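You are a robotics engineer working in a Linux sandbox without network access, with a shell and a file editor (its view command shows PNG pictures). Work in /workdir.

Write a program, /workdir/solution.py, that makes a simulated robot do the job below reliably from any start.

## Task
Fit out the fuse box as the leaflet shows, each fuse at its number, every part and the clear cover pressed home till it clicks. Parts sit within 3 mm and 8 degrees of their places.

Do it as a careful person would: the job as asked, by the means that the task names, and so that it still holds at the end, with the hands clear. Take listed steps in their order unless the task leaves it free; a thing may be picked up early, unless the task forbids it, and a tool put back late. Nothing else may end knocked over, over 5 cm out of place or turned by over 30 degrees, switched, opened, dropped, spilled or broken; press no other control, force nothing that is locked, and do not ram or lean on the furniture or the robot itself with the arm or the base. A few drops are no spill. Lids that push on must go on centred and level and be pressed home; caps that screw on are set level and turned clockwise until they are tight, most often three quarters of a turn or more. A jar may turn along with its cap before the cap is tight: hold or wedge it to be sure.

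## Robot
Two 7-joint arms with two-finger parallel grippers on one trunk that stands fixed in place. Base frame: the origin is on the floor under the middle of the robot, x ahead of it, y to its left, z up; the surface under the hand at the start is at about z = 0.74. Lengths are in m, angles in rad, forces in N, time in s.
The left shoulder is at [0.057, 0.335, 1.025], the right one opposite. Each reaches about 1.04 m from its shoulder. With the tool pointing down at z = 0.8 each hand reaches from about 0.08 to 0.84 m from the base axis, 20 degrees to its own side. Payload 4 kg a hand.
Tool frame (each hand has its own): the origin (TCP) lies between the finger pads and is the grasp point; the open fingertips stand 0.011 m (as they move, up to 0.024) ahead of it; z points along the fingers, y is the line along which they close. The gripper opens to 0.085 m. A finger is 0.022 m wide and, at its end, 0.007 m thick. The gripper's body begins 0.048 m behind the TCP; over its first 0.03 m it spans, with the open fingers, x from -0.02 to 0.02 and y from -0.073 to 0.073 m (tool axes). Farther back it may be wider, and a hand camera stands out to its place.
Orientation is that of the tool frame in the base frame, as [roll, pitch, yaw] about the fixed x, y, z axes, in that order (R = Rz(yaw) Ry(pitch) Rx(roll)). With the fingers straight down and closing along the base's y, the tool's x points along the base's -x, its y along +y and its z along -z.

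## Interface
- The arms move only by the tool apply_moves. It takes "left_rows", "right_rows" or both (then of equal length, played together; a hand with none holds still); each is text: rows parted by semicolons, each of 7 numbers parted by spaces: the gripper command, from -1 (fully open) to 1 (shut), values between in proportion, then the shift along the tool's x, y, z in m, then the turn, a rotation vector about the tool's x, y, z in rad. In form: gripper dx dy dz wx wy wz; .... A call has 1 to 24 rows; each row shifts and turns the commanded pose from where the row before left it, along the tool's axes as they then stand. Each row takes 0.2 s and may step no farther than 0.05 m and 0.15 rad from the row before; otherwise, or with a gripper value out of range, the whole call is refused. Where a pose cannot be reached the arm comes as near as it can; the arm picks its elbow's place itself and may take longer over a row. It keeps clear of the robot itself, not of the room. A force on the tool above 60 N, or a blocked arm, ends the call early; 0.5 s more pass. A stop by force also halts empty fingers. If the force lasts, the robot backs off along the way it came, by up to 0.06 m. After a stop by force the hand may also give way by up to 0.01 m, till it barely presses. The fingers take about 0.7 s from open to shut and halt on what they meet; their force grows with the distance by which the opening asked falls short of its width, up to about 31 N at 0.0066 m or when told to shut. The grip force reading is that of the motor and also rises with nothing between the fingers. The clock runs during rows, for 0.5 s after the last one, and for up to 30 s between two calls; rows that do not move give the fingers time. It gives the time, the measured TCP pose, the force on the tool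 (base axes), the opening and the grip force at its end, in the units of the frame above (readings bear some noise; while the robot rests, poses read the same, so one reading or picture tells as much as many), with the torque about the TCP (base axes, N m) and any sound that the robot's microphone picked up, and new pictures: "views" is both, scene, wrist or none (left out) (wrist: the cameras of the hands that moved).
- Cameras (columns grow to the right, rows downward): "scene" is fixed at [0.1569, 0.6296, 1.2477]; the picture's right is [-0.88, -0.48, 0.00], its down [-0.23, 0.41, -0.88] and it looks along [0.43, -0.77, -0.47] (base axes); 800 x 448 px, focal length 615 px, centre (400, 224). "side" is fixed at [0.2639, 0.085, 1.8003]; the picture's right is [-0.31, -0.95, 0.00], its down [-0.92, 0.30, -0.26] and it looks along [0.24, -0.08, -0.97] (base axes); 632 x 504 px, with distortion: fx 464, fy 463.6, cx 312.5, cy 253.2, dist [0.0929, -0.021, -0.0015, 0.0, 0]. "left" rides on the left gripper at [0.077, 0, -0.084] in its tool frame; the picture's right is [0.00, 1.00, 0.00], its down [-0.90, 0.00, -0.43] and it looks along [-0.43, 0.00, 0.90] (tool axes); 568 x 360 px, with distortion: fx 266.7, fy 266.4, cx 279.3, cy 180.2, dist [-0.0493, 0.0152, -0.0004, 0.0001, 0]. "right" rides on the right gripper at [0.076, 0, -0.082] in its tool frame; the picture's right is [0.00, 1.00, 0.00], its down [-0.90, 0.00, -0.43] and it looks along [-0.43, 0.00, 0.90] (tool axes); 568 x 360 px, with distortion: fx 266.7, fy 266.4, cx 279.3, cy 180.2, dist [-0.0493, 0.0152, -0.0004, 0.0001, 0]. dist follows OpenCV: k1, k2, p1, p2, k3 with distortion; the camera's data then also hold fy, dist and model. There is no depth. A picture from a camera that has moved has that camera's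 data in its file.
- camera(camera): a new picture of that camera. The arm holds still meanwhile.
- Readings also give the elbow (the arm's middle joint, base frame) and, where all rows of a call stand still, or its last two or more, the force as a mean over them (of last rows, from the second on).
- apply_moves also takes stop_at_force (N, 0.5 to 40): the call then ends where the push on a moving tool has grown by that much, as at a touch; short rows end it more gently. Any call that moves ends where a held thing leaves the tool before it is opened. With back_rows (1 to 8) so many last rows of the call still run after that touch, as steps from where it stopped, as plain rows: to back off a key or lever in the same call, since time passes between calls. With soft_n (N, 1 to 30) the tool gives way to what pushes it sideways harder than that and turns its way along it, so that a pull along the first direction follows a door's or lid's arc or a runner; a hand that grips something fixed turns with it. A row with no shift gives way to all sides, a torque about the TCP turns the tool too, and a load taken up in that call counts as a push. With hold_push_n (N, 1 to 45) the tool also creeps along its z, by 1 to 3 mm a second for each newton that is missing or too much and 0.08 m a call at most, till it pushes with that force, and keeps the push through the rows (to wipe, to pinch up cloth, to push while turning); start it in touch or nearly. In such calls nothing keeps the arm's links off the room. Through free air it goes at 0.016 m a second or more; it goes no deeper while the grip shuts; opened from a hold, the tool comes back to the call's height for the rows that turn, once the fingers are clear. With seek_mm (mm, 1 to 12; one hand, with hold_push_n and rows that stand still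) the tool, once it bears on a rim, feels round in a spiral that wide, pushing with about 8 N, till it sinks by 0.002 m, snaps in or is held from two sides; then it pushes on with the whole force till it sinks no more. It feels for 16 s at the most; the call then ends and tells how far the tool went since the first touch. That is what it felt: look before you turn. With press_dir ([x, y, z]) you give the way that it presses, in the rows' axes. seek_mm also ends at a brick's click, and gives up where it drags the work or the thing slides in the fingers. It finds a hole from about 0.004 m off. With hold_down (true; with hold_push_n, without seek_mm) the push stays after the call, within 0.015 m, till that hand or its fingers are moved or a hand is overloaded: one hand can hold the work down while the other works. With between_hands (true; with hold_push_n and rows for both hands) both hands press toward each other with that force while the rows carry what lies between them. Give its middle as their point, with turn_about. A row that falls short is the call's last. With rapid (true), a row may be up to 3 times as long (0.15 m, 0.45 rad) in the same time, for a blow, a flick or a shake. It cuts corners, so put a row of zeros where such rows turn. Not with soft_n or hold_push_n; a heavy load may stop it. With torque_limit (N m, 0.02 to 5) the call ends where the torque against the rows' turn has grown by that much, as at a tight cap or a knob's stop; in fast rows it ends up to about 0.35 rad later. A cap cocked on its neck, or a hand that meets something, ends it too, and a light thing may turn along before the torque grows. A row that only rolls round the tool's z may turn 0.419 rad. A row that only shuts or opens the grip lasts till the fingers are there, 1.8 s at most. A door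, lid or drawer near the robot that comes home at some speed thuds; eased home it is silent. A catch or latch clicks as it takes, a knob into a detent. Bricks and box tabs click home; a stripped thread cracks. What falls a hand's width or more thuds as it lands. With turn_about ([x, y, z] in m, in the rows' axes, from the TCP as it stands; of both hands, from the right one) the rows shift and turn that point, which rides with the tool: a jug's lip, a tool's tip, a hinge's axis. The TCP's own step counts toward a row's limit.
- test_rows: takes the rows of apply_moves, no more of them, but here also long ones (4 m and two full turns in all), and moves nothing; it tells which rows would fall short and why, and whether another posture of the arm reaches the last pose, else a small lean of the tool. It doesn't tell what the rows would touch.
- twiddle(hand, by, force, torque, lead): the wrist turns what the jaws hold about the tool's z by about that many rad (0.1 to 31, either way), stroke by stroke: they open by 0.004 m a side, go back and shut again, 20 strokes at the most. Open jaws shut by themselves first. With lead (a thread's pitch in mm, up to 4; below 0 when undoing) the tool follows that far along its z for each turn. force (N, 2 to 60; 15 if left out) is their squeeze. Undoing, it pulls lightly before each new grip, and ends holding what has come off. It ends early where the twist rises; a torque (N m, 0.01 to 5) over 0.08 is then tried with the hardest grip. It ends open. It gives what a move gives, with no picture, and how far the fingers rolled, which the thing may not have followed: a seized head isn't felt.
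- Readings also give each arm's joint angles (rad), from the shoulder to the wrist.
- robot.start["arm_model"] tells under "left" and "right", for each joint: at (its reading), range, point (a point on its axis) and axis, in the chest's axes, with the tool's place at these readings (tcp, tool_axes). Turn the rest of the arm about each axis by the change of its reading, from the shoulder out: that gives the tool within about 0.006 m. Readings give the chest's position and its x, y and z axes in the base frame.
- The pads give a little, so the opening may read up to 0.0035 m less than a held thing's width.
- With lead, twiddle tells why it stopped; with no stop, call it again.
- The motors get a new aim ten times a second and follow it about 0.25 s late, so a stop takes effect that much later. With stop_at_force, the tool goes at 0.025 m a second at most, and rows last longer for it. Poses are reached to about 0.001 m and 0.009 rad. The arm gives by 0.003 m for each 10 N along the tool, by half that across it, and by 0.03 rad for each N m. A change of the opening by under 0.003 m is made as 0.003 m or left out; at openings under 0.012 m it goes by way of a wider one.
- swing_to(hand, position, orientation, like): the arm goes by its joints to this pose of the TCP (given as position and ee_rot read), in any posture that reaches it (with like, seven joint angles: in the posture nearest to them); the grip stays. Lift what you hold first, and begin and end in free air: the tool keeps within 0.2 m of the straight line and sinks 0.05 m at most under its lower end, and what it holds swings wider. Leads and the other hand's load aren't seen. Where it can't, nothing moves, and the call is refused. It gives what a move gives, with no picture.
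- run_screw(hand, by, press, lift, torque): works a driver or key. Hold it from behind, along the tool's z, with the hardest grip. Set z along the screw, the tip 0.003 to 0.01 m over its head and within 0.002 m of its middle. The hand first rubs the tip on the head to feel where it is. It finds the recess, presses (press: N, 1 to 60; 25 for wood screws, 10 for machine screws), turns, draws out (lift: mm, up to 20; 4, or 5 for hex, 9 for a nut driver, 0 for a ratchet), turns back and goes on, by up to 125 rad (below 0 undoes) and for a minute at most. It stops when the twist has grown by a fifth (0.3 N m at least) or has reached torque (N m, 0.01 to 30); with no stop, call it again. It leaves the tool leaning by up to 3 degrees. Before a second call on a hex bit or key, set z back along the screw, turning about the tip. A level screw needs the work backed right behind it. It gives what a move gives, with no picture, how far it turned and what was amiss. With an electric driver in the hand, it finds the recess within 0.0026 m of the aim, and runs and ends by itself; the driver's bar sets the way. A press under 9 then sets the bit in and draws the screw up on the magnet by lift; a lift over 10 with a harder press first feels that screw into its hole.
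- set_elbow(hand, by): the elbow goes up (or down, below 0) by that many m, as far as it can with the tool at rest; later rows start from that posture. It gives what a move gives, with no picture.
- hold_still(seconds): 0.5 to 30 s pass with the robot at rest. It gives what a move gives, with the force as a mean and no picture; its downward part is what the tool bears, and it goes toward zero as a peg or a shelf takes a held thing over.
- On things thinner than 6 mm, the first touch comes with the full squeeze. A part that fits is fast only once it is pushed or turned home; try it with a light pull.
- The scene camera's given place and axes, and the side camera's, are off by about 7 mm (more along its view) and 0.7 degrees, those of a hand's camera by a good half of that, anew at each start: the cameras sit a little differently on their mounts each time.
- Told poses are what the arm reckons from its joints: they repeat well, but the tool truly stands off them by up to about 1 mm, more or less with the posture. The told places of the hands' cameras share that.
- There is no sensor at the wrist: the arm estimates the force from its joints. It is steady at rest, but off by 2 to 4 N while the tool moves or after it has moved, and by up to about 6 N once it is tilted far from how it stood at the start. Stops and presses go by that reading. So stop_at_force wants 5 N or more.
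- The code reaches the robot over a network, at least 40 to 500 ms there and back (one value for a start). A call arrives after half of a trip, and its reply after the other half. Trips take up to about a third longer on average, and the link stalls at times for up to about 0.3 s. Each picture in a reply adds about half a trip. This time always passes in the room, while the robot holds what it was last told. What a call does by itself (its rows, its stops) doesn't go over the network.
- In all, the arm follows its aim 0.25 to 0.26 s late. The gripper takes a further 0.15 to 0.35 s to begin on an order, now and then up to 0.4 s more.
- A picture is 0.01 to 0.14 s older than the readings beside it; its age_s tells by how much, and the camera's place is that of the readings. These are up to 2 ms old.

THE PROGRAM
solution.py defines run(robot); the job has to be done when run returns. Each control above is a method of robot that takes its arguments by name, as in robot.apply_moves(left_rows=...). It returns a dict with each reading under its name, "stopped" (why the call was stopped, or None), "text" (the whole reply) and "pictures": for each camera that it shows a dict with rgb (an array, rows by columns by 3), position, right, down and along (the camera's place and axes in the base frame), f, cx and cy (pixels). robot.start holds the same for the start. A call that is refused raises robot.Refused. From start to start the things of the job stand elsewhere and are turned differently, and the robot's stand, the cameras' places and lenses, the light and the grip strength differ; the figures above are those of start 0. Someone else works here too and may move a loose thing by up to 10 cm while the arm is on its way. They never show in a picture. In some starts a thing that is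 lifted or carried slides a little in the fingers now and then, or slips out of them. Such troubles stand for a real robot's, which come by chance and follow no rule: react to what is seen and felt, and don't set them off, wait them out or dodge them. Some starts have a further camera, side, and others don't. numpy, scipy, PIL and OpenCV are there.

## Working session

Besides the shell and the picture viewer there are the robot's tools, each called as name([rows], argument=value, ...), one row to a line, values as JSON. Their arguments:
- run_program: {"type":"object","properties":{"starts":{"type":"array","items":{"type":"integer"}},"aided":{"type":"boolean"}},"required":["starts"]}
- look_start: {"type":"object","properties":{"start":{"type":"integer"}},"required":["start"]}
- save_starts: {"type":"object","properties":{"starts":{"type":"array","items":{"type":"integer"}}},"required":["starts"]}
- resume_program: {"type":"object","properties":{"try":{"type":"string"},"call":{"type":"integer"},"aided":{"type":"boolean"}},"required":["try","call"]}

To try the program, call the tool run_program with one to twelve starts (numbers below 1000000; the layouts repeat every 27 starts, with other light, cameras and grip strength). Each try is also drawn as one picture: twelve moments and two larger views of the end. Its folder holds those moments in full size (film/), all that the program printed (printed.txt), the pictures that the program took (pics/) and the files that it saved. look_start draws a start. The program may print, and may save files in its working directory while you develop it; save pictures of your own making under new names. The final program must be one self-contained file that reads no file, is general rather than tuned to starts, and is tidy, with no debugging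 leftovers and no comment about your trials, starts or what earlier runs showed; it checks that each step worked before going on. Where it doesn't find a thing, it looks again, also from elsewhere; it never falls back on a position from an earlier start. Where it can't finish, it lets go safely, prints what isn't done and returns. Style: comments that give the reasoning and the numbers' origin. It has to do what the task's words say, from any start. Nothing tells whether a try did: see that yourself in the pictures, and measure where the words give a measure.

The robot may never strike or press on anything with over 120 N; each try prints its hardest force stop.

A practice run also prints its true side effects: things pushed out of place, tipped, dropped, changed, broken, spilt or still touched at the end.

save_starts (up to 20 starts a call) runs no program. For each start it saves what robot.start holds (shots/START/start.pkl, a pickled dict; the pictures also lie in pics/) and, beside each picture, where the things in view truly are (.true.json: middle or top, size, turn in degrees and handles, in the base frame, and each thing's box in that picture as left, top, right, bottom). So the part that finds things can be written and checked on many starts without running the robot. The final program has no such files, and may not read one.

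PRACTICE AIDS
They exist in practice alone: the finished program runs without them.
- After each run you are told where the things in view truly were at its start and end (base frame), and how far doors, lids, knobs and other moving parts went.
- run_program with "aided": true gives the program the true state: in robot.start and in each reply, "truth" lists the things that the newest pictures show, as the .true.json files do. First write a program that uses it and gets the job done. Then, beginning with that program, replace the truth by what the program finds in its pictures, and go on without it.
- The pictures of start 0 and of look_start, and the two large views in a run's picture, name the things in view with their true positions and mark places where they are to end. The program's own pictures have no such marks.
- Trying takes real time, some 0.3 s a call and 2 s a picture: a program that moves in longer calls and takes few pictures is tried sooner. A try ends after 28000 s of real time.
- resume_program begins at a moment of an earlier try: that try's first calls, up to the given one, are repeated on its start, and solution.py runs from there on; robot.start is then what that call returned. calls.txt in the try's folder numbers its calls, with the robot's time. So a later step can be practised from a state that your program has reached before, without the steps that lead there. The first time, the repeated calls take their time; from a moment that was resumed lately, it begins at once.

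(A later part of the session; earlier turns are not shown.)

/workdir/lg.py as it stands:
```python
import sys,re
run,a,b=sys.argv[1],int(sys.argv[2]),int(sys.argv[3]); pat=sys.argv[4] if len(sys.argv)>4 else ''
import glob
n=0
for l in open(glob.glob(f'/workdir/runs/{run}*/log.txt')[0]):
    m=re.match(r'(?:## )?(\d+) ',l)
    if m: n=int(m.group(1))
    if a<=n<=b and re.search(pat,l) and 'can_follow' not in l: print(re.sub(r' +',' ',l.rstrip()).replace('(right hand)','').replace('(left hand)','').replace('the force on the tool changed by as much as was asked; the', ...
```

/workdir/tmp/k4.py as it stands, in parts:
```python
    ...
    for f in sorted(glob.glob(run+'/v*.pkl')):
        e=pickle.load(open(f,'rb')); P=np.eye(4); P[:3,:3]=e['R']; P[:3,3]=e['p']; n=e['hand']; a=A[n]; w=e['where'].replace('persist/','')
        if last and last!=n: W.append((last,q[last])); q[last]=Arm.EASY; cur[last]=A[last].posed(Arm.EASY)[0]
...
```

View /workdir/tmp/a.png

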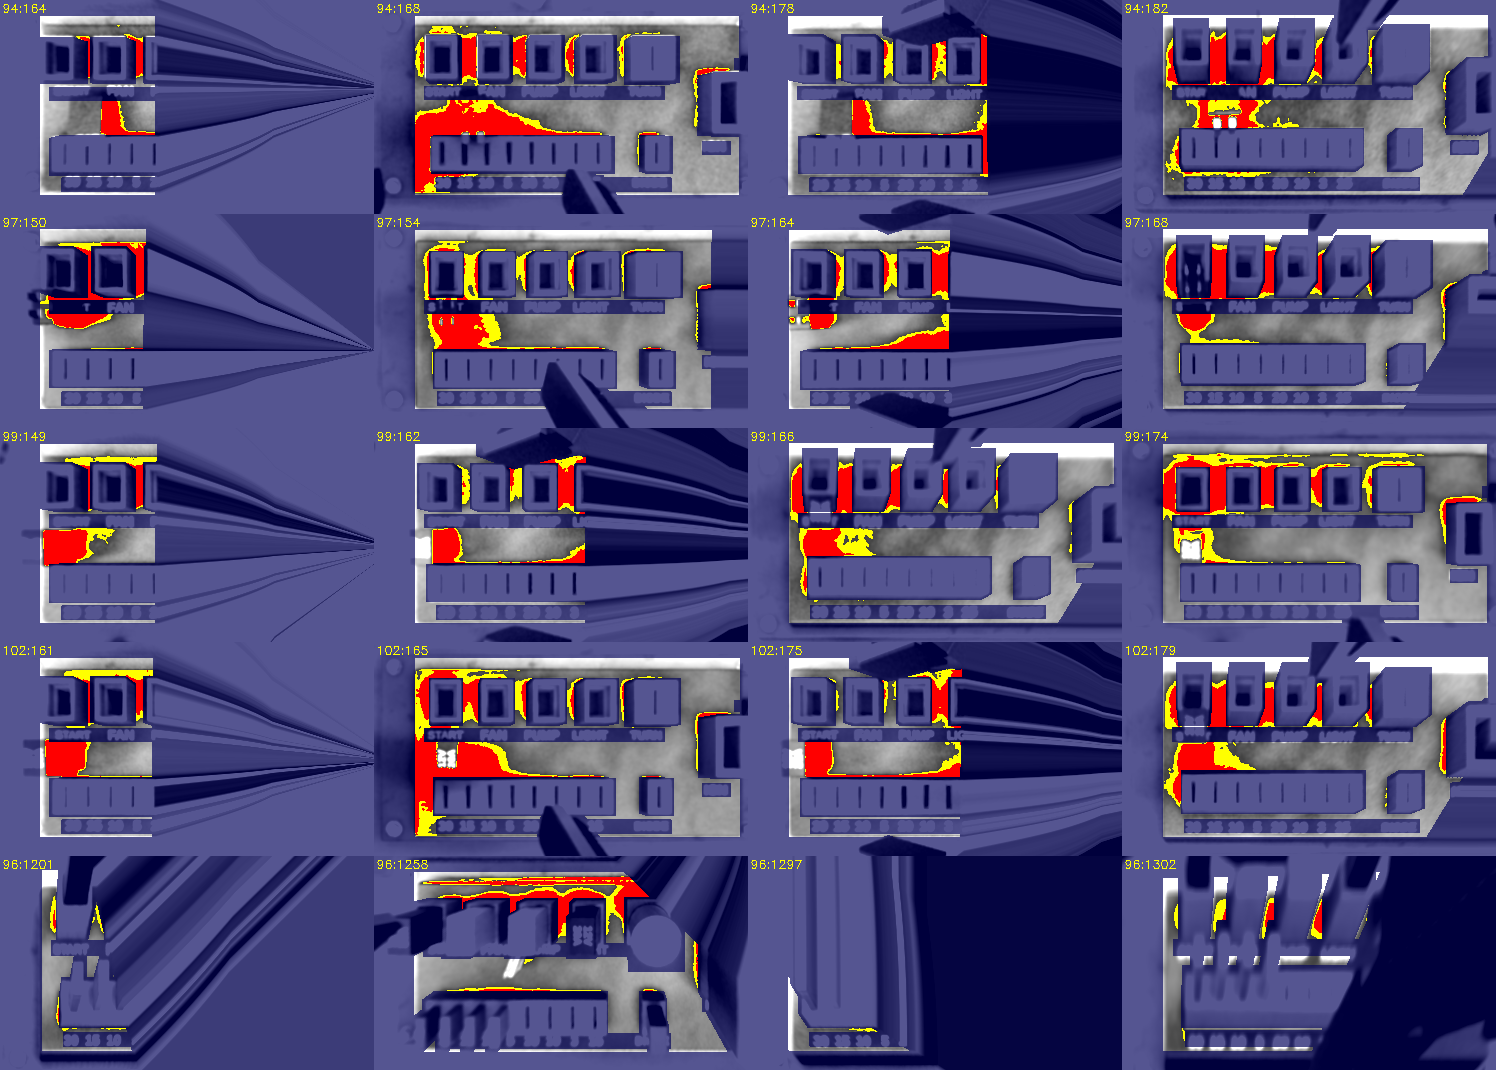

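```bash
cd /workdir && for a in "96 1670 1735" "100 1732 1781" "81 682 712" "102 851 885" "94 378 453" "84 525 560"; do set -- $a; python lg.py 035_start$1 $2 $3 ' look' | sed 's/persist\///; s/locate\///; s/ look.*//' | tr '\n' ';' ; echo; done
```

```text
1674 survey_view;1681 survey_view;1687 survey_view;1693 survey_view;1699 survey_view;1702 survey_view;1708 survey_view;1713 survey_view;1717 survey_view;1724 survey_view;1727 survey_view;1732 survey_view;1735 survey_view;
1736 survey_view;1743 survey_view;1749 survey_view;1754 survey_view;1757 survey_view;1763 survey_view;1769 survey_view;1775 survey_view;1778 survey_view;1781 survey_view;
687 survey_view;690 survey_view;694 survey_view;701 survey_view;707 survey_view;710 survey_view;
860 inspect;867 survey_view;870 survey_view;876 survey_view;882 survey_view;885 survey_view;
382 survey_view;386 inspect;392 inspect;396 inspect;403 survey_view;409 survey_view;414 survey_view;417 survey_view;423 survey_view;429 survey_view;436 survey_view;440 survey_view;443 survey_view;448 survey_view;453 survey_view;
529 inspect;534 inspect;543 inspect;547 survey_view;550 survey_view;553 survey_view;556 survey_view;
```

```bash
cd /workdir; wc -l src/*.py dev.py core.py; cat build.sh; cat solution.py | head -30; cat src/a_base.py src/b_hand.py
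```

```text
   153 src/a_base.py
   304 src/b_hand.py
   218 src/c_see.py
   102 src/d_box.py
   267 src/e_parts.py
   164 src/f_bench.py
   114 src/g_grips.py
   479 src/h_work.py
   152 dev.py
  1801 core.py
  3754 total
#!/bin/bash
cd /workdir; cat src/*.py > core.py
import sys; sys.path.insert(0,'/workdir')
import pickle, numpy as np
from core import *
def run(robot):
    import os
    n=int(os.getcwd().split('start')[-1]); rng=np.random.default_rng(n)
    L,R=Hand(robot,'left'),Hand(robot,'right'); data=[]
    h,o=(R,L) if n%3 else (L,R)
    o.untwist()
    for k in range(30):
        at=np.array([rng.uniform(.36,.62),-h.side*rng.uniform(-.4,.08),rng.uniform(.88,.95)])
        if k%3==0: goal=pointing_down((rng.uniform(.36,.44),-h.side*rng.uniform(-.05,.08),.88),-h.side*np.pi/2,60*DEG)
        else: goal=pointing_down(at,rng.uniform(-np.pi,np.pi),rng.uniform(-45,30)*DEG)
        if not h.in_reach(goal,.01): continue
        for lw in (False,True):
            path=sweep(h.pose,goal,lw)
            if h.can_follow(path): break
        else:
            try: h.untwist()
            except Setback as e: print(e)
            continue
        while path:
            m=int(rng.integers(2,9)); q0=h.reply[h.name+'_joint angles']; p0=h.pose
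            if h.elbow<1.0: break
            try: h.move(*path[:m])
            except Setback as e: print(e); break
            data.append(dict(hand=h.name,q0=q0,p0=p0,path=path[:m],q1=h.reply[h.name+'_joint angles'],p1=h.pose,el=h.reply[h.name+'_elbow'],k=k)); path=path[m:]
        if h.elbow<1.0: h.order('set_elbow',hand=h.name,by=.3)
    pickle.dump(dict(data=data,model=robot.start['arm_model'],chest=robot.start['chest position'],axes=robot.start['chest axes']),open('ik.pkl','wb'))
    print(robot.test_rows(right_rows='0 0 0 0.01 0 0 0'))
import functools
import itertools
import re

import cv2
import numpy as np
from scipy.ndimage import map_coordinates
from scipy.spatial.transform import Rotation

MM = 0.001
DEG = np.pi / 180
X, Y, Z = np.eye(3)


# ---------------------------------------------------------------- geometry

def frame(at=(0, 0, 0), turn=(0, 0, 0)):
    """A 4 x 4 pose from a place and a rotation vector, or many poses from many of them."""
    at, turn = np.broadcast_arrays(np.array(at, float), np.array(turn, float))
    pose = np.tile(np.eye(4), (*at.shape[:-1], 1, 1))
    pose[..., :3, :3] = Rotation.from_rotvec(turn.reshape(-1, 3).copy()).as_matrix().reshape(*at.shape, 3)
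    pose[..., :3, 3] = at
    return pose


def inverse(pose):
    return np.linalg.inv(pose)


def place(pose, points):
    return np.asarray(points) @ pose[:3, :3].T + pose[:3, 3]


def turn_of(pose):
    return Rotation.from_matrix(pose[:3, :3]).as_rotvec()


def shifted(pose, by):
    return frame(by) @ pose


def nudged(pose, step):
    """The pose after a small step in its own axes: three shifts in mm, three turns in mrad."""
    return pose @ frame(step[..., :3] * MM, step[..., 3:] * MM)


def apart(a, b):
    """Distance and angle between two poses."""
    return np.linalg.norm(a[:3, 3] - b[:3, 3]), np.linalg.norm(turn_of(inverse(a) @ b))


def between(a, b, share):
    pose = a @ frame(turn=turn_of(inverse(a) @ b) * share)
    pose[:3, 3] = a[:3, 3] + (b[:3, 3] - a[:3, 3]) * share
    return pose


def unit(vectors):
    return vectors / np.maximum(np.linalg.norm(vectors, axis=-1, keepdims=True), 1e-12)


def grid(*axes):
    """All combinations of the values, one to a row."""
    return np.array(list(itertools.product(*axes)), float)


def compass(count, first=0.0):
    """So many level directions, evenly all round."""
    angles = first + np.arange(count) * 2 * np.pi / count
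    return np.c_[np.cos(angles), np.sin(angles), np.zeros(count)]


class Shape:
    """A set of cuboids: the poses of their middles and their half sizes."""

    def __init__(self, poses=(), halves=()):
        self.poses, self.halves = np.reshape(poses, (-1, 4, 4)), np.reshape(halves, (-1, 3))

    @classmethod
    def spans(cls, *cuboids):
        """From the ranges of x, y and z of each cuboid, in mm."""
        low, high = np.moveaxis(np.sort(cuboids) * MM, -1, 0)
        return cls(frame((low + high) / 2), (high - low) / 2)

    def __add__(self, other):
        return Shape(np.r_[self.poses, other.poses], np.r_[self.halves, other.halves])

    def moved(self, pose):
        """The shape at this pose, or its copies at these poses."""
        poses = np.reshape(pose, (-1, 1, 4, 4))
        return type(self)(poses @ self.poses, np.tile(self.halves, (len(poses), 1)))

    def grown(self, by):
        return type(self)(self.poses, self.halves + by)

    def corners(self):
        local = grid(*[(-1, 1)] * 3) * self.halves[:, None]
        return (local @ self.poses[:, :3, :3].transpose(0, 2, 1) + self.poses[:, None, :3, 3]).reshape(-1, 3)

    def near(self, point, reach):
        """Those cuboids that come within about that reach of the point."""
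        local = ((point - self.poses[:, None, :3, 3]) @ self.poses[:, :3, :3])[:, 0]
        keep = (np.abs(local) < self.halves + reach).all(1)
        return Shape(self.poses[keep], self.halves[keep])

    def depths(self, eye, rays):
        """How far along each ray from the eye each cuboid begins (infinite where the ray misses it)."""
        turns = self.poses[:, :3, :3].transpose(0, 2, 1)
        start = np.float32(turns @ (eye - self.poses[:, :3, 3])[..., None])
        ways = (np.float32(turns).reshape(-1, 3) @ np.float32(rays).T).reshape(len(turns), 3, len(rays))
        enter, leave = self.crossings(start, ways + np.float32(1e-12), np.float32(self.halves[..., None]))
        return np.where((enter < leave) & (leave > 0), enter, np.inf)

    @staticmethod
    def crossings(start, ways, halves):
        middle, half = -start / ways, np.abs(halves / ways)
        return (middle - half).max(1), (middle + half).min(1)

    def hides(self, points, eye):
        """Whether the shape stands between the eye and each point."""
        return (self.depths(eye, points - eye) < 1).any(0)

    def gaps(self, poses, other, far=0.03):
        """For each pose of this shape its gap to the other, up to far; below 0 where they overlap.
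        It is the widest gap along the 15 axes that can part two cuboids."""
        own = self.moved(poses)
        reach, other_reach = ((np.abs(s.poses[:, :3, :3]) @ s.halves[..., None])[..., 0] for s in (own, other))
        offsets = other.poses[:, :3, 3] - own.poses[:, None, :3, 3]
        i, j = np.nonzero((np.abs(offsets) < reach[:, None] + other_reach + far).all(-1))
        back = own.poses[i, :3, :3].transpose(0, 2, 1)
        turn, t = back @ other.poses[j, :3, :3], back @ offsets[i, j][..., None]
        a, b, size = own.halves[i][:, :, None], other.halves[j][:, None], np.abs(turn)
        p, q = [1, 2, 0], [2, 0, 1]
        faces = np.abs(t) - a - (size * b).sum(2, keepdims=True)
        other_faces = np.abs((t * turn).sum(1, keepdims=True)) - b - (size * a).sum(1, keepdims=True)
        edges = (np.abs(t[:, q] * turn[:, p] - t[:, p] * turn[:, q]) - a[:, p] * size[:, q] - a[:, q] * size[:, p]
                 - b[..., p] * size[..., q] - b[..., q] * size[..., p])
        edges = np.where(size < 0.999, edges / np.sqrt(np.maximum(1 - turn ** 2, 1e-6)), -np.inf)
        gaps = np.full(len(own.poses) // len(self.poses), far)
        np.minimum.at(gaps, i // len(self.poses), np.maximum(np.maximum(faces, other_faces), edges).max((1, 2)))
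        return gaps


class Can(Shape):
    """Cylinders round the z axes of the cuboids. Only rays tell them from cuboids."""

    @staticmethod
    def crossings(start, ways, halves):
        enter, leave = Shape.crossings(start[:, 2:], ways[:, 2:], halves[:, 2:])
        speed = (ways[:, :2] ** 2).sum(1)
        middle = -(start[:, :2] * ways[:, :2]).sum(1) / speed
        half = np.sqrt(np.maximum(middle ** 2 - ((start[:, :2] ** 2).sum(1) - halves[:, 0] ** 2) / speed, 0))
        return np.maximum(enter, middle - half), np.minimum(leave, middle + half)


# ---------------------------------------------------------------- the robot

FULL_OPENING = 0.085
ROW_SHIFT, ROW_TURN = 0.048, 0.148      # just inside the limits of one row
WRIST_TO_TCP, ARM_REACH = 0.3095, (0.30, 0.722)      # from the arm model; the reach is shoulder to wrist
CAMERA = frame((0.0765, 0, -0.083), -Y * 25.5 * DEG)     # in the tool frame; its z is the line of sight
PAD_HALF_WIDTH = 0.011
SAG = 65 * DEG      # left to itself, the arm may swing its elbow down; at some 110 degrees it meets the table
NO_PART = 2 * MM        # no part is this thin, wherever it is held
# Pressing down, the arm gives by 0.6 mm for each newton, and also yields away from its shoulder by
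# 0.27 of that. A push that is steered as much toward the shoulder puts no side load on the part.
GIVE, STEER = 0.6 * MM, 0.27


def pointing_down(at, yaw=0.0, lean=0.0):
    """A tool pose. Yaw 0 has the camera on the robot's side; a lean above 0 tips the hand toward
    its camera, so that the camera sinks."""
    return frame(at, Z * yaw) @ frame(turn=Y * (np.pi - lean))


def looking_at(target, distance, yaw, lean):
    """The tool pose whose camera has the target in the middle of its picture."""
    tool = pointing_down((0, 0, 0), yaw, lean)
    return shifted(tool, target - place(tool @ CAMERA, Z * distance))


def tip_reach(opening):
    """How far the fingertips stand ahead of the TCP. Each finger rides on a 57.5 mm link, which
    gives the 11 mm (open) and 24 mm (shut) of the data sheet."""
    return np.sqrt(0.0575 ** 2 - (opening / 2 - 0.0056) ** 2) - 0.033


def finger_shape(opening, narrowest=None):
    """The room that the fingers take between two openings, measured in pictures from the other hand."""
    narrowest = opening if narrowest is None else narrowest
    inner, outer, tip = narrowest / 2 / MM, opening / 2 / MM, tip_reach(narrowest) / MM
    links = [(11, 0, 7.5, -38, 0), (8, 7, 13, -38, -5), (14, 0, 14, -55, -28), (18, 0, 34, -65, -40)]
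    return Shape.spans(*[((-x, x), (side * (inner + y0), side * (outer + y1)), (tip + z0, tip + z1))
                         for x, y0, y1, z0, z1 in links for side in (-1, 1)],
                       *[((-20, 20), (side * inner, side * 75), (-95, tip - 62)) for side in (-1, 1)])


HAND_BODY = Shape.spans(((-20, 20), (-42, 42), (-100, -48)),        # palm
                        ((-38, 38), (-38, 38), (-310, -98)),        # wrist
                        ((-57, -30), (-18, 18), (-120, -79)),       # plug
                        ((38, 82), (-46, 46), (-163, -138)),        # the arm's own sensor head
                        ((61, 99), (-20, 20), (-117, -83)))         # camera


def tipping(pose, way):
    """The least turn that brings the tool to point this way."""
    axis = np.cross(pose[:3, 2], way)
    return unit(axis) * np.arctan2(np.linalg.norm(axis), pose[:3, 2] @ way)


def raised(pose, height, upright):
    """The pose lifted to that height, if it is lower, and if asked tipped to point straight down."""
    middle = pose[:3, 3]
    return frame(np.maximum(middle, (-9, -9, height)), tipping(pose, -Z) * upright) @ shifted(pose, -middle)


def sweep(a, b, long_way=False):
    """Poses a row apart from a to b: the TCP goes straight while the tool tips over and rolls."""
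    tip = tipping(a, b[:3, 2])
    roll = turn_of(inverse(frame(turn=tip) @ a) @ b)[2]
    roll -= long_way * np.copysign(2 * np.pi, roll)
    count = int(max(np.hypot(roll, np.linalg.norm(tip)) / ROW_TURN, apart(a, b)[0] / ROW_SHIFT) * 1.01 + 0.999)
    shares = np.arange(1, count + 1)[:, None] / count
    poses = frame(turn=tip * shares) @ a @ frame(turn=Z * roll * shares)
    poses[:, :3, 3] = a[:3, 3] + (b[:3, 3] - a[:3, 3]) * shares
    return list(poses)


class Arm:
    """An arm's joints. They may take many postures for one pose of the tool, and which one they end
    in depends on the way there, so each way is played through beforehand."""

    EASY = np.array([-0.43, 0.3, 0, 1.7, 0, 1.14, 0])       # turned outward, elbow up, tool down, all stops far

    def __init__(self, model, chest):
        self.readings, self.points = np.array(model["at"]), np.add(model["point"], chest)
        self.axes, (self.low, self.high) = unit(np.array(model["axis"])), np.transpose(model["range"])
        self.tool = frame(np.add(model["tcp"], chest), turn_of(np.transpose(model["tool_axes"])))

    def posed(self, joints):
        """The tool's pose, its Jacobian, and how far the elbow has swung off the top of its circle."""
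        turns = frame(self.points, self.axes * (joints - self.readings)[:, None]) @ frame(-self.points)
        links = np.array(list(itertools.accumulate(turns, np.matmul)))
        axes, points = ((links[:, :3, :3] @ vectors[..., None])[..., 0] for vectors in (self.axes, self.points))
        tool, points = links[-1] @ self.tool, points + links[:, :3, 3]
        shoulder, elbow, wrist = points[1::2]
        sag = np.arccos(np.clip(np.dot(*unit(np.cross(wrist - shoulder, [elbow - shoulder, Z]))), -1, 1))
        return tool, np.c_[np.cross(axes, tool[:3, 3] - points), axes].T, sag

    def after(self, joints, path, most_sag=SAG):
        """The joints at the path's end, if they move as little as they can, like the robot's.
        None where they fall behind or the elbow sinks too low."""
        for goal in path:
            for _ in range(3):
                tool, jacobian, sag = self.posed(joints)
                miss, free = np.r_[goal[:3, 3] - tool[:3, 3], turn_of(goal @ inverse(tool))], np.ones(7, bool)
                for _ in range(2):      # a joint at its stop leaves the work to the others
                    usable = jacobian * free
                    aim = joints + usable.T @ np.linalg.solve(usable @ usable.T + 0.02 ** 2 * np.eye(6), miss)
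                    free &= (self.low < aim) & (aim < self.high)
                joints = np.clip(aim, self.low, self.high)
            if np.linalg.norm(miss) > 0.02 or sag > most_sag:
                return None
        return joints

    def strain(self, joints, *paths):
        """How near to their stops (some 3 rad away) the joints end on each of these paths in turn."""
        total = 0
        for path in paths:
            joints = self.after(joints, path)
            if joints is None:
                return np.inf
            total += (((joints - self.EASY) / 3) ** 4).sum()
        return total


class Setback(Exception):
    """A step did not work out and has to start over. Where a part was lost, its kind and place are given."""

    def __init__(self, message, lost=None):
        super().__init__(message)
        self.lost = lost


class Hand:
    """One arm with its gripper and camera."""

    def __init__(self, robot, name):
        self.robot, self.name = robot, name
        self.side = 1 if name == "left" else -1
        self.shoulder = np.array([0.057, 0.335 * self.side, 1.025])
        self.arm = Arm(robot.start["arm_model"][name], robot.start["chest position"])
        self.rest = self.arm.posed(Arm.EASY)[0]     # clear of the other arm's work
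        self.bias = np.zeros(3)         # by how much this arm's reckoning differs from the right one's
        self.mount = np.zeros(6)        # the camera's true pose against its told one
        self.asked = FULL_OPENING
        self.kind, self.held = None, None       # what it holds, and the pose of that in the tool frame
        self.taken_at = None            # the tool's pose when it took hold of that
        self.clicked = False            # a catch was heard to take, and not heard to let go since
        self.pops = []                  # where it was when a catch was heard to let go
        self.lead = np.zeros(3)         # how far a push has left the commanded pose ahead of the true one
        self.read(robot.start)

    def read(self, reply):
        self.reply = reply
        self.pose = frame(reply[self.name + "_position"] - self.bias,
                          Rotation.from_euler("xyz", reply[self.name + "_ee_rot"]).as_rotvec())
        self.opening, self.joints = reply[self.name + "_gripper_width"], np.array(reply[self.name + "_joint angles"])
        for sound in re.findall(r"snap|pop", " ".join(re.findall(r"heard:.*", reply["text"]))):
            self.clicked = sound == "snap"
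            self.pops += [self.pose[:3, 3]] * (sound == "pop")

    def order(self, control, **arguments):
        """Calls one of the robot's controls, and sees whether the hand still holds what it held."""
        try:
            self.read(getattr(self.robot, control)(**arguments))
        except self.robot.Refused as refusal:
            raise Setback(f"the {self.name} arm refused: {refusal}") from refusal
        if self.kind and (self.opening < NO_PART or "left the tool" in str(self.reply["stopped"])):
            lost, self.kind, self.held = (self.kind, (self.pose @ self.held)[:3, 3]), None, None
            raise Setback("it slipped out of the fingers", lost)

    def shape(self):
        if self.kind:
            return finger_shape(self.opening) + HAND_BODY + self.kind.shape.moved(self.held)
        return finger_shape(max(self.opening, self.asked), min(self.opening, self.asked)) + HAND_BODY

    def in_reach(self, poses, margin=0.0):
        span = np.linalg.norm(poses[..., :3, 3] - poses[..., :3, 2] * WRIST_TO_TCP - self.shoulder, axis=-1)
        return (ARM_REACH[0] + margin < span) & (span < ARM_REACH[1] - margin)

    def rows(self, poses):
        """The rows that lead from the measured pose through these poses."""
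        grip = np.clip(1 - 2 * self.asked / FULL_OPENING, -1, 1)
        steps = inverse(np.array([self.pose, *poses[:-1]])) @ poses
        return [" ".join(f"{value:.6f}" for value in (grip, *step[:3, 3], *turn_of(step))) for step in steps]

    def move(self, *goals, opening=None, step=ROW_SHIFT, **options):
        """Goes through the goals in straight lines. Gives False where a touch that was asked for ended it."""
        self.asked = self.asked if opening is None else min(opening, FULL_OPENING)
        poses = [self.pose]
        for goal in goals or [self.pose]:
            last = poses[-1]
            count = int(max(np.divide(apart(last, goal), (step, ROW_TURN)))) + 1
            poses += [between(last, goal, (k + 1) / count) for k in range(count)]
        rows = self.rows(poses[1:])
        for first in range(0, len(rows), 24):
            self.order("apply_moves", **{self.name + "_rows": "; ".join(rows[first:first + 24])}, **options)
            if self.reply["stopped"]:
                self.lead = np.zeros(3)
                if not options:
                    raise Setback(f"the {self.name} arm stopped: {self.reply['stopped']}")
                return False
        return True

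    def rise(self, by):
        """Goes straight up. After a push, the commanded pose first comes back to the true one."""
        eased, self.lead = shifted(self.pose, -self.lead), np.zeros(3)
        self.move(eased, shifted(eased, Z * by))

    def let_go(self, rise):
        self.kind = self.held = None
        self.move(opening=self.opening + 2 * 4 * MM)
        self.rise(rise)

    def draw_up(self, by):
        """Lifts what it holds. A part that is wedged in is rocked and pulled, as hard as the grip bears."""
        bottom = self.pose[2, 3]
        if not self.move(shifted(self.pose, Z * 0.012), stop_at_force=14):
            for force in (20, 28, 35):
                rocking = [self.pose @ frame(X * MM * aside) for aside in (3, 6, 3, -3, -6, -3) * 2]
                self.move(*rocking, self.pose, hold_push_n=force, press_dir=self.pose[2, :3].tolist())
                if self.pose[2, 3] > bottom + 0.012:
                    break
            else:
                self.let_go(by)
                raise Setback("it is wedged in")
        self.rise(max(0, bottom + by - self.pose[2, 3]))

    def touch_down(self, tool, *on_the_way, farther=5 * MM):
        """Sinks to the pose and a little farther, till the fingertips or what they hold meet something:
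        a touch gives the height more exactly than the arm's reckoning does. Gives whether it got that low."""
        for _ in range(3):      # friction in the joints may pass for a touch
            self.move(*on_the_way, shifted(tool, -Z * farther), step=2 * MM, stop_at_force=6)
            if self.pose[2, 3] < tool[2, 3] + 2 * MM:
                break
        return self.pose[2, 3] < tool[2, 3] + 3.5 * MM

    def push(self, force, *goals, steer=STEER):
        """Presses down with this force, on the spot or along the goals."""
        way = unit(-Z + steer * unit((self.shoulder - self.pose[:3, 3]) * (1, 1, 0)))
        self.lead = way * force * GIVE
        self.move(*(goals or [self.pose] * 6), step=2.5 * MM, hold_push_n=force,
                  press_dir=(way @ self.pose[:3, :3]).tolist())

    def can_follow(self, path):
        """Asks the robot whether its joints allow the path."""
        picks = np.unique(np.linspace(0, len(path) - 1, 24).round().astype(int))
        rows = "; ".join(self.rows([path[k] for k in picks]))
        return "every row is in reach" in self.robot.test_rows(**{self.name + "_rows": rows})["text"]

    def paths(self, goal, obstacles):
        """Ways to the goal that clear the obstacles, each as low as it can be. The tool may roll either way
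        round, and may stand upright in between, which leads the wrist back out of a backward bend."""
        shape = self.shape()
        # The arm lags and cuts corners, so it gets 20 mm of room wherever its ends have as much.
        room = shape.gaps([self.pose, goal], obstacles, 0.021).min() - MM
        leaning = max(self.pose[2, 2], goal[2, 2]) > -np.cos(35 * DEG)
        for upright, long_way in itertools.product({False, leaning}, (False, True)):
            for height in (0, 0.84, 0.88, 0.93, 1.0)[int(upright):]:
                up, over = (raised(pose, height, upright) for pose in (self.pose, goal))
                path = sweep(self.pose, up) + sweep(up, over, long_way) + sweep(over, goal) or [goal]
                if shape.gaps(path, obstacles, 0.021).min() >= room:
                    yield path
                    break

    def reach(self, goal, obstacles, then=()):
        """Takes the easiest clear path that the joints allow, with the poses that are to follow it.
        Gives whether the hand arrived."""
        if not self.in_reach(np.array([goal, *then])).all():
            return False
        if self.arm.posed(self.joints)[2] > SAG:
            self.untwist()
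        plans = [(self.arm.strain(self.joints, path, then) + len(path) / 50, path)
                 for path in self.paths(goal, obstacles)]
        for cost, path in sorted(plans, key=lambda plan: plan[0]):
            if cost < np.inf and self.can_follow([*path, *then]):
                # The robot may move its joints otherwise than foreseen, so the rest is played through anew.
                while path and self.arm.after(self.joints, path, SAG + 15 * DEG) is not None:
                    self.move(*path[:16])
                    path = path[16:]
                return self.at(goal)
        return False

    def at(self, goal):
        distance, angle = apart(self.pose, goal)
        return distance < 0.012 and angle < 0.06

    def untwist(self):
        """Swings to its resting place in the easy posture, from a height that clears all on the table.
        The robot refuses swings that stray far from the straight line, so it goes in stages."""
        if not self.at(self.rest):
            self.move(shifted(self.pose, (-0.05, 0, max(0, 1.0 - self.pose[2, 3]))))
        stages = int(np.abs(self.joints - Arm.EASY).max() / 1.2) + 1
        for joints in np.linspace(self.joints, Arm.EASY, stages + 1)[1:]:
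            tool = self.arm.posed(joints)[0]
            self.order("swing_to", hand=self.name, position=tool[:3, 3].tolist(), like=joints.tolist(),
                       orientation=Rotation.from_matrix(tool[:3, :3]).as_euler("xyz").tolist())

    def park(self, obstacles):
        """Goes to its resting place, and untwists the arm where that has wound itself up."""
        there = self.at(self.rest) or self.reach(self.rest, obstacles)
        if not there or np.abs(self.joints - Arm.EASY).max() > 0.5:
            self.untwist()

    def look(self):
        return View(self.robot.camera(camera=self.name)["pictures"][self.name], self)
```

```bash
cd /workdir; cat src/c_see.py src/d_box.py
```

```text
# ---------------------------------------------------------------- pictures

# Each material as a line from shade to glint in log(R/G), log(B/G) and log brightness, all taken
# against the table's wood in the same picture, which cancels the camera's colour cast.
MATERIALS = {
    "wood": [(0.03, -0.03, -0.9), (0, 0, -0.3), (-0.06, 0.09, -0.3), (0, 0, 0), (0.02, -0.07, 0.25), (-0.03, 0, 0.65)],
    "black": [(-0.02, 0.08, -1.9), (-0.09, 0.17, -1.35), (-0.23, 0.38, -1.6), (-0.23, 0.38, -0.5)],
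    "grey": [(-0.16, 0.25, -0.38), (-0.2, 0.3, -0.3), (-0.23, 0.35, 0.25)],
    "white": [(-0.22, 0.33, 0.45), (-0.22, 0.35, 1.1)],
    "green": [(-1.3, -0.55, -0.9), (-0.9, -0.25, -0.2), (-0.5, 0.1, 0.4)],
    "blue": [(-1.1, 1.05, -0.7), (-0.8, 1.0, -0.1), (-0.38, 0.65, 0.6)],
    "purple": [(0.3, 0.9, -0.7), (0.38, 1.2, 0.1), (0, 0.66, 0.55)],
    "red": [(1.3, 0.25, -0.7), (0.9, 0.36, -0.15), (0.15, 0.36, 0.45)],
    "brown": [(0.27, -0.14, -0.7), (0.22, -0.04, -0.3), (0.14, 0.14, 0)],
    "orange": [(0.32, -0.75, -0.3), (0.24, -0.4, 0.15), (0.15, -0.1, 0.4), (0, 0.2, 0.67)],
    "yellow": [(-0.1, -1.8, -0.5), (-0.11, -1.1, 0.15), (-0.13, -0.35, 0.6), (-0.16, -0.1, 0.8)]}
NEUTRAL = dict(black=1, grey=1, white=1)
METAL = NEUTRAL | dict(wood=0.25)       # bright pins often mirror the wood


class View:
    """A picture from a hand's camera, with the lens and the pose that belong to it."""

    def __init__(self, picture, hand):
        self.rgb = np.uint8(picture["rgb"])
        self.size = np.array(self.rgb.shape[1::-1])
        self.focal = np.array([picture["f"], picture.get("fy", picture["f"])])
        self.centre = np.array([picture["cx"], picture["cy"]])
        self.dist = np.array(picture.get("dist", np.zeros(5)), float)
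        axes = np.transpose([picture["right"], picture["down"], picture["along"]])
        self.told = frame(picture["position"] - hand.bias, Rotation.from_matrix(axes).as_rotvec())
        self.hand, self.tool = hand, hand.pose
        self.fingers = finger_shape(hand.opening).grown(0.7 * MM).moved(hand.pose)
        self.slack = np.zeros(6)    # how far the arm truly stood off its told pose

    @property
    def pose(self):
        return nudged(nudged(self.told, self.hand.mount), self.slack)

    @property
    def eye(self):
        return self.pose[:3, 3]

    def pixels(self, points):
        local = place(inverse(self.pose), points)
        # Points behind the camera or far out of view are kept out of the picture.
        flat = np.clip(local[..., :2] / np.maximum(local[..., 2:], 1e-6), -2, 2)
        x, y = flat[..., 0], flat[..., 1]
        k1, k2, p1, p2, k3 = self.dist
        r2 = x * x + y * y
        swell = 1 + r2 * (k1 + r2 * (k2 + r2 * k3))
        bent = np.stack([x * swell + 2 * p1 * x * y + p2 * (r2 + 2 * x * x),
                         y * swell + 2 * p2 * x * y + p1 * (r2 + 2 * y * y)], -1)
        return bent * self.focal + self.centre

    def rays(self, pixels):
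        flat = (np.reshape(pixels, (-1, 1, 2)) - self.centre) / self.focal
        flat = cv2.undistortPoints(flat, np.eye(3), self.dist).reshape(-1, 2)
        return np.c_[flat, np.ones(len(flat))] @ self.pose[:3, :3].T

    def on_level(self, pixels, z):
        """Where the rays of these pixels meet the level plane at height z."""
        rays = self.rays(pixels)
        return self.eye + rays * ((z - self.eye[2]) / np.minimum(rays[:, 2:], -1e-3))

    def sees(self, points, screen=Shape(), border=6):
        """Whether each point is in the picture and hidden neither by this hand nor by the screen."""
        pixels = self.pixels(points)
        inside = ((pixels > border) & (pixels < self.size - 1 - border)).all(-1)
        return inside & ~(self.fingers + screen).hides(points, self.eye)

    def faces(self, point):
        """Whether the point is in the picture, near and seen from above: within 0.5 m and 55 degrees."""
        ray, pixel = self.eye - point, self.pixels(point)
        return ((pixel > 8) & (pixel < self.size - 8)).all() and np.linalg.norm(ray) < min(0.5, ray[2] / 0.57)

    def rating(self, point):
        """Less is better: the point's distance, and more for each of its neighbours that is out of sight."""
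        return np.linalg.norm(self.eye - point) + (~self.sees(point + grid(*[(-0.015, 0.015)] * 2, [0]))).sum() * 0.1

    def colours(self, pixels):
        rows, columns = pixels[..., 1], pixels[..., 0]
        return np.stack([map_coordinates(self.rgb[..., k], [rows, columns], float, order=1, mode="nearest")
                         for k in range(3)], -1)

    def plan(self, image, pose, xs, ys):
        """An image as it falls on the x-y plane of a pose: a row for each x, a column for each y."""
        points = np.stack(np.meshgrid(xs, ys, 0, indexing="ij"), -1)[:, :, 0]
        return cv2.remap(image, np.float32(self.pixels(place(pose, points))), None, cv2.INTER_LINEAR,
                         borderMode=cv2.BORDER_REPLICATE)

    def materials(self):
        """For each material, how likely each pixel shows it, from 0 to 255."""
        red, green, blue = np.moveaxis(np.log(cv2.GaussianBlur(np.float32(self.rgb), (0, 0), 0.6) + 3), -1, 0)
        tones = np.stack([red - green, blue - green, (red + green + blue) / 3], -1).reshape(-1, 3)
        wood = np.float32([0.24, -0.38, 4.45])      # as an uncast camera shows it
        like_wood = (np.abs(tones - wood) < (0.14, 0.18, 0.6)).all(1)
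        wood = np.median(tones[like_wood], 0) if like_wood.mean() > 0.03 else wood
        weights = np.float32([1, 0.75, 0.3])        # shading changes brightness most and red least
        tones, gaps = (tones - wood) * weights, []
        for knots in MATERIALS.values():
            knots, gap = np.float32(knots) * weights, np.inf
            for a, b in zip(knots, knots[1:]):
                off = tones - a
                share = np.clip(off @ (b - a) / ((b - a) @ (b - a)), 0, 1)
                off -= share[:, None] * (b - a)
                gap = np.minimum(gap, np.einsum("ij,ij->i", off, off))
            gaps.append(np.sqrt(gap))
        likes = np.exp((np.min(gaps, 0) - gaps) / 0.03)
        return dict(zip(MATERIALS, np.uint8(255 * likes / likes.sum(0)).reshape(-1, *red.shape)))

    def shows(self, colours):
        """How well each pixel suits these materials, each of which has a weight up to 1."""
        return sum(self.materials[name] * np.float32(weight / 255) for name, weight in colours.items())


class Edges:
    """Points on a model's edges, each with the edge's direction, the way out of the model, and
    whether it is brighter (1) or darker (-1) inside than outside (0: not known)."""

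    def __init__(self, table):
        self.table = np.reshape(table, (-1, 10))
        self.points, self.along, self.out = self.table[:, :3], self.table[:, 3:6], self.table[:, 6:9]
        self.sign = self.table[:, 9]

    @staticmethod
    def line(a, b, out, sign=0, pitch=1.5 * MM):
        # The last 0.8 mm at each end are left out, since the blur rounds the corners.
        length = np.linalg.norm(b - a)
        count = int(np.clip((length - 1.6 * MM) / pitch + 1, 1, 24))
        along = (b - a) / length
        steps = ((np.arange(count) + 0.5) / count - 0.5) * max(length - 1.6 * MM, 0)
        return [np.r_[(a + b) / 2 + along * step, along, out, sign] for step in steps]

    @classmethod
    def rim(cls, x, y, z, half_x, half_y, sign):
        """A level rectangle, in mm."""
        middle, rows = np.array([x, y, z]) * MM, []
        for out, reach, along in ((X, half_x, Y * half_y), (Y, half_y, X * half_x)):
            for side in (-1, 1):
                at = middle + side * out * reach * MM
                rows += cls.line(at - along * MM, at + along * MM, side * out, sign, 3 * MM)
        return rows

    def only(self, keep):
        return Edges(self.table[keep])

    def in_picture(self, view, pose):
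        """Pixel and outward normal of each point."""
        pixels, ahead, outside = view.pixels(place(pose, [self.points, self.points + self.along * MM,
                                                          self.points + self.out * MM]))
        normals = unit(ahead - pixels)[:, ::-1] * (-1, 1)
        return pixels, normals * np.where(((outside - pixels) * normals).sum(1) < 0, -1, 1)[:, None]


def steps_across(view, pixels, normals, sign, offsets):
    """How sharply the colour changes across each edge point, at these offsets (pixels) from it."""
    spots = pixels[:, None] + normals[:, None] * offsets[:, None]
    across = normals[:, None] * 0.75
    along = across[..., ::-1] * (-1, 1)
    change = sum(view.colours(spots - across + k * along) - view.colours(spots + across + k * along)
                 for k in (-1, 0, 1)) / 3
    grey = change.mean(-1)
    # Hue counts double where the sign isn't known: shadows change the brightness alone.
    either = np.sqrt(grey ** 2 + 4 * change.var(-1))
    return np.where(sign[:, None] == 0, either, grey * sign[:, None])


def snap(view, pose, edges, reach):
    """Moves each edge point to the sharpest step within reach (pixels). Gives the points, the
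    pixels found, their normals and a weight that is 0 where no step shows."""
    pixels, normals = edges.in_picture(view, pose)
    offsets = np.arange(-reach, reach + 0.01, 0.25)
    steps = steps_across(view, pixels, normals, edges.sign, offsets)
    steps = cv2.GaussianBlur(steps, (9, 1), 2, borderType=cv2.BORDER_REPLICATE) if len(steps) else steps
    peaks = (steps[:, 1:-1] >= steps[:, :-2]) & (steps[:, 1:-1] > steps[:, 2:])
    liked = peaks * steps[:, 1:-1] * np.exp(-0.5 * (offsets[1:-1] / reach) ** 2)
    best, rows = liked.argmax(1) + 1, np.arange(len(steps))
    before, top, after = (steps[rows, best + k] for k in (-1, 0, 1))
    fine = np.clip(0.5 * (before - after) / np.minimum(before - 2 * top + after, -1e-6), -1, 1)
    weight = np.clip((top - 2) / 8, 0, 1) * (liked.max(1) > 0)      # grain is about 2 grey levels
    return edges.points, pixels + normals * (offsets[best] + 0.25 * fine)[:, None], normals, weight


def adjust(sightings, unknowns, spreads, reaches):
    """Fits the unknowns (arrays, changed in place) to the edges in the pictures.

    sightings() lists (view, function that gives the model's pose, edges). Each unknown is drawn
    toward 0 by its spread. Gives, for each sighting, the share of its edge points that fit."""
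    spreads = np.concatenate(spreads).astype(float)
    slots = [(array, k) for array in unknowns for k in range(len(array))]
    for reach in reaches:
        found = [(view, pose, snap(view, pose(), edges, reach)) for view, pose, edges in sightings()]
        weight = np.concatenate([marks[3] for _, _, marks in found])

        def misses():
            return np.concatenate([((view.pixels(place(pose(), points)) - pixels) * normals).sum(1)
                                   for view, pose, (points, pixels, normals, _) in found])

        miss, slope = misses(), []
        for array, k in slots:
            array[k] += 0.01
            slope.append((misses() - miss) / 0.01)
            array[k] -= 0.01
        slope, now, step = np.transpose(slope), np.concatenate(unknowns), np.zeros(len(slots))
        for width in reach / np.array([2, 3, 4, 5]):
            # Neighbouring points err together, so each counts as good to one pixel only.
            trust = weight / (1 + ((miss + slope @ step) / width) ** 2)
            step = -np.linalg.solve(slope.T @ (slope * trust[:, None]) + np.diag(spreads ** -2),
                                    slope.T @ (trust * miss) + now / spreads ** 2)
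        for (array, k), change in zip(slots, step):
            array[k] += change
    good = (np.abs(misses()) < 0.7) & (weight > 0.2)
    ends = np.cumsum([len(marks[3]) for _, _, marks in found])
    return [part.mean() if len(part) else 0.0 for part in np.split(good, ends[:-1])]


# ---------------------------------------------------------------- the fuse box

# Sizes in mm, measured in close pictures. The box's frame has its origin in the middle of the top
# of the fuse block, x toward the relays and y toward the 30 A end.
TABLE, BOX_HEIGHT = 0.74, 31 * MM
SLACK = [0.4, 0.4, 0.4, 1, 1, 1]
FUSE_SLOTS = [(0, 56 - 16 * k, 0) for k in range(8)]
RELAY_SOCKETS = [(68, 56 - 36 * k, 6) for k in range(4)]
FLASHER_SLOT, IGNITER_SOCKET, DIODE_SLOT = (68, -94, 2), (36, -146, 5), (0, -98, 0)
PLATE = Shape.spans(((-39, 111), (-192, 108), (-31, -21)))
# Each socket: the middle of its top, and the half sizes of its outside and of its hole.
SOCKETS = ([((0, 0, 0), (12.35, 64.35), None)] + [(at, None, (8.5, 1.7)) for at in FUSE_SLOTS]
           + [(at, (14.65, 10.9), (12.0, 8.35)) for at in RELAY_SOCKETS]
           + [(FLASHER_SLOT, (15.35, 15.35), (9.9, 1.65)), (IGNITER_SOCKET, (21.3, 12.3), (15.9, 7.3)),
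              (DIODE_SLOT, (12.35, 8.3), (8.5, 1.7))])
BOX_EDGES = Edges([row for at, *halves in SOCKETS for half, sign in zip(halves, (1, -1)) if half
                   for row in Edges.rim(*at, *half, sign)])


def spot_box(view, near=None):
    """How well the box's pattern of grey sockets on black shows in the picture, and at what pose."""
    pitch = 1.5
    xs, ys = np.arange(-16, 90, pitch), np.arange(-165, 75, pitch)
    pattern = np.zeros((len(xs), len(ys)), np.float32)
    for (x, y, _), *halves in SOCKETS:
        for half, shade in zip(halves, (1, 0)):
            if half:
                pattern[np.ix_(np.abs(xs - x) < half[0], np.abs(ys - y) < half[1])] = shade
    if near is None:
        near, margin, yaws = frame(view.on_level(view.centre, TABLE + BOX_HEIGHT)[0]), 180, np.arange(-12, 13, 3)
    else:
        margin, yaws = 36, (-1.5, 0, 1.5)
    rows, columns = (np.arange(span[0] - margin, span[-1] + margin, pitch) * MM for span in (xs, ys))
    finds = []
    # Several heights are tried, since the camera may sit 15 mm off along its line of sight.
    for yaw, rise in grid(yaws, np.arange(-16, 25, 8)):
        plane = near @ frame(Z * rise * MM, Z * yaw * DEG)
        grey = np.log(view.plan(np.float32(view.rgb.min(-1)), plane, rows, columns) + 8)
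        _, match, _, (column, row) = cv2.minMaxLoc(cv2.matchTemplate(grey, pattern, cv2.TM_CCOEFF_NORMED))
        finds.append((match, plane @ frame(np.array([row * pitch - margin, column * pitch - margin, -3]) * MM)))
    return max(finds, key=lambda find: find[0])


def box_edges(view, pose, screen=Shape()):
    return BOX_EDGES.only(view.sees(place(pose, BOX_EDGES.points), screen))


def calibrate(hand, views, rough):
    """Finds the box's pose and the camera's true place on the hand from views all round the box.
    Gives the box's pose, or None where too few views fitted."""
    step, good = np.zeros(6), []
    for view in views:
        # Each view is first made to fit by itself; what all have in common then goes to the mount.
        error = inverse(view.pose) @ rough @ inverse(spot_box(view, rough)[1]) @ view.pose
        view.slack[:] = np.r_[error[:3, 3], turn_of(error)] / MM
        share, = adjust(lambda: [(view, lambda: rough, box_edges(view, rough))], [view.slack], [[30] * 6],
                        (5, 4, 3, 2, 1.5))
        if share > 0.6:
            good.append(view)
    if len(good) < 4:
        return None
    adjust(lambda: [(view, lambda: nudged(rough, step), box_edges(view, rough)) for view in good],
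           [hand.mount, step, *[view.slack for view in good]],
           [[5, 5, 8, 10, 10, 10], [30, 30, 1, 1, 1, 50], *[SLACK] * len(good)], (1.5, 1.5, 1.5))
    return nudged(rough, step)


def rod(a, b, radius):
    """A round rod from a to b, in mm, as two crossed bars."""
    a, b = np.array([a, b]) * MM
    along = unit(b - a)
    across, pose = unit(np.cross(Z, along)), frame((a + b) / 2)
    pose[:3, :3] = np.transpose([along, across, np.cross(along, across)])
    half = np.linalg.norm(b - a) / 2 + 3 * MM
    return Shape([pose] * 2, [(half, radius * MM, radius * MM / 2), (half, radius * MM / 2, radius * MM)])


# What is bolted down round the box: four wooden racks (x, half width, y from and to, top), their
# feet and bolts, and the cable.
RACK_SPANS = [(-19, 16, 168, 328, -17), (81, 16, 168, 328, -17), (-19, 18, -452, -272, -16), (81, 22, -452, -272, -13.5)]
RACKS = Shape.spans(*[((x - half, x + half), (a - foot, b + foot), (-31, -27.5 if foot else top))
                      for x, half, a, b, top in RACK_SPANS for foot in (0, 20)])
BOLTS = Shape.spans(*[((x - 6, x + 6), (y - 6, y + 6), (-31, -23))
                      for x, _, a, b, _ in RACK_SPANS for y in (a - 10, b + 10)],
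                    *[((x - 6, x + 6), (y - 6, y + 6), (-21, -16.5)) for x in (-28, 100) for y in (-181, 97)])
CABLE_PATH = [(67, -164, -14), (67, -198, -14), (80, -209, -17), (100, -217, -23), (139, -217, -24)]
GROMMET = Shape.spans(((-13.5, 13.5), (-5.6, 5.6), (0, 4))).moved(
    frame(np.array([139, -217, -31]) * MM, np.outer((0, 45, 90, 135), Z * DEG)))      # a disc, as an octagon
CABLE = sum((rod(a, b, 6.5) for a, b in zip(CABLE_PATH, CABLE_PATH[1:])), GROMMET)
CASE = Shape.spans(((-32, 104), (-164, 80), (-21, -8)))
BLOCKS = Shape.spans(*[((x - half[0], x + half[0]), (y - half[1], y + half[1]), (-8, z))
                       for (x, y, z), half, _ in SOCKETS if half])
TABLE_TOP = Shape.spans(((-400, 600), (-900, 900), (-90, -31)))
TABLE_AREA = Shape.spans(((-345, 600), (-655, 570), (-31, 60)))      # the room over the table, short of its edges
HARDWARE = PLATE + CASE + BLOCKS + BOLTS + CABLE
# The colours that the box itself shows: the case, what is on it, and the plate's rim round it.
LABELS = Shape.spans(*[((x - 4, x + 4), ys, (-9, -8)) for x, ys in ((-23, (-111, 62)), (45, (-106, 71)), (4, (-155, -137)))])
RIM = Shape.spans(*[(xs, (-192, 108), (-31, -21)) for xs in ((-39, -32), (104, 111))],
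                  *[((-39, 111), ys, (-31, -21)) for ys in ((-192, -164), (80, 108))])
BOX_LOOKS = [(CASE, ["black"]), (BLOCKS + LABELS + BOLTS + CABLE, NEUTRAL), (RIM, ["blue", "black", "grey"])]
```

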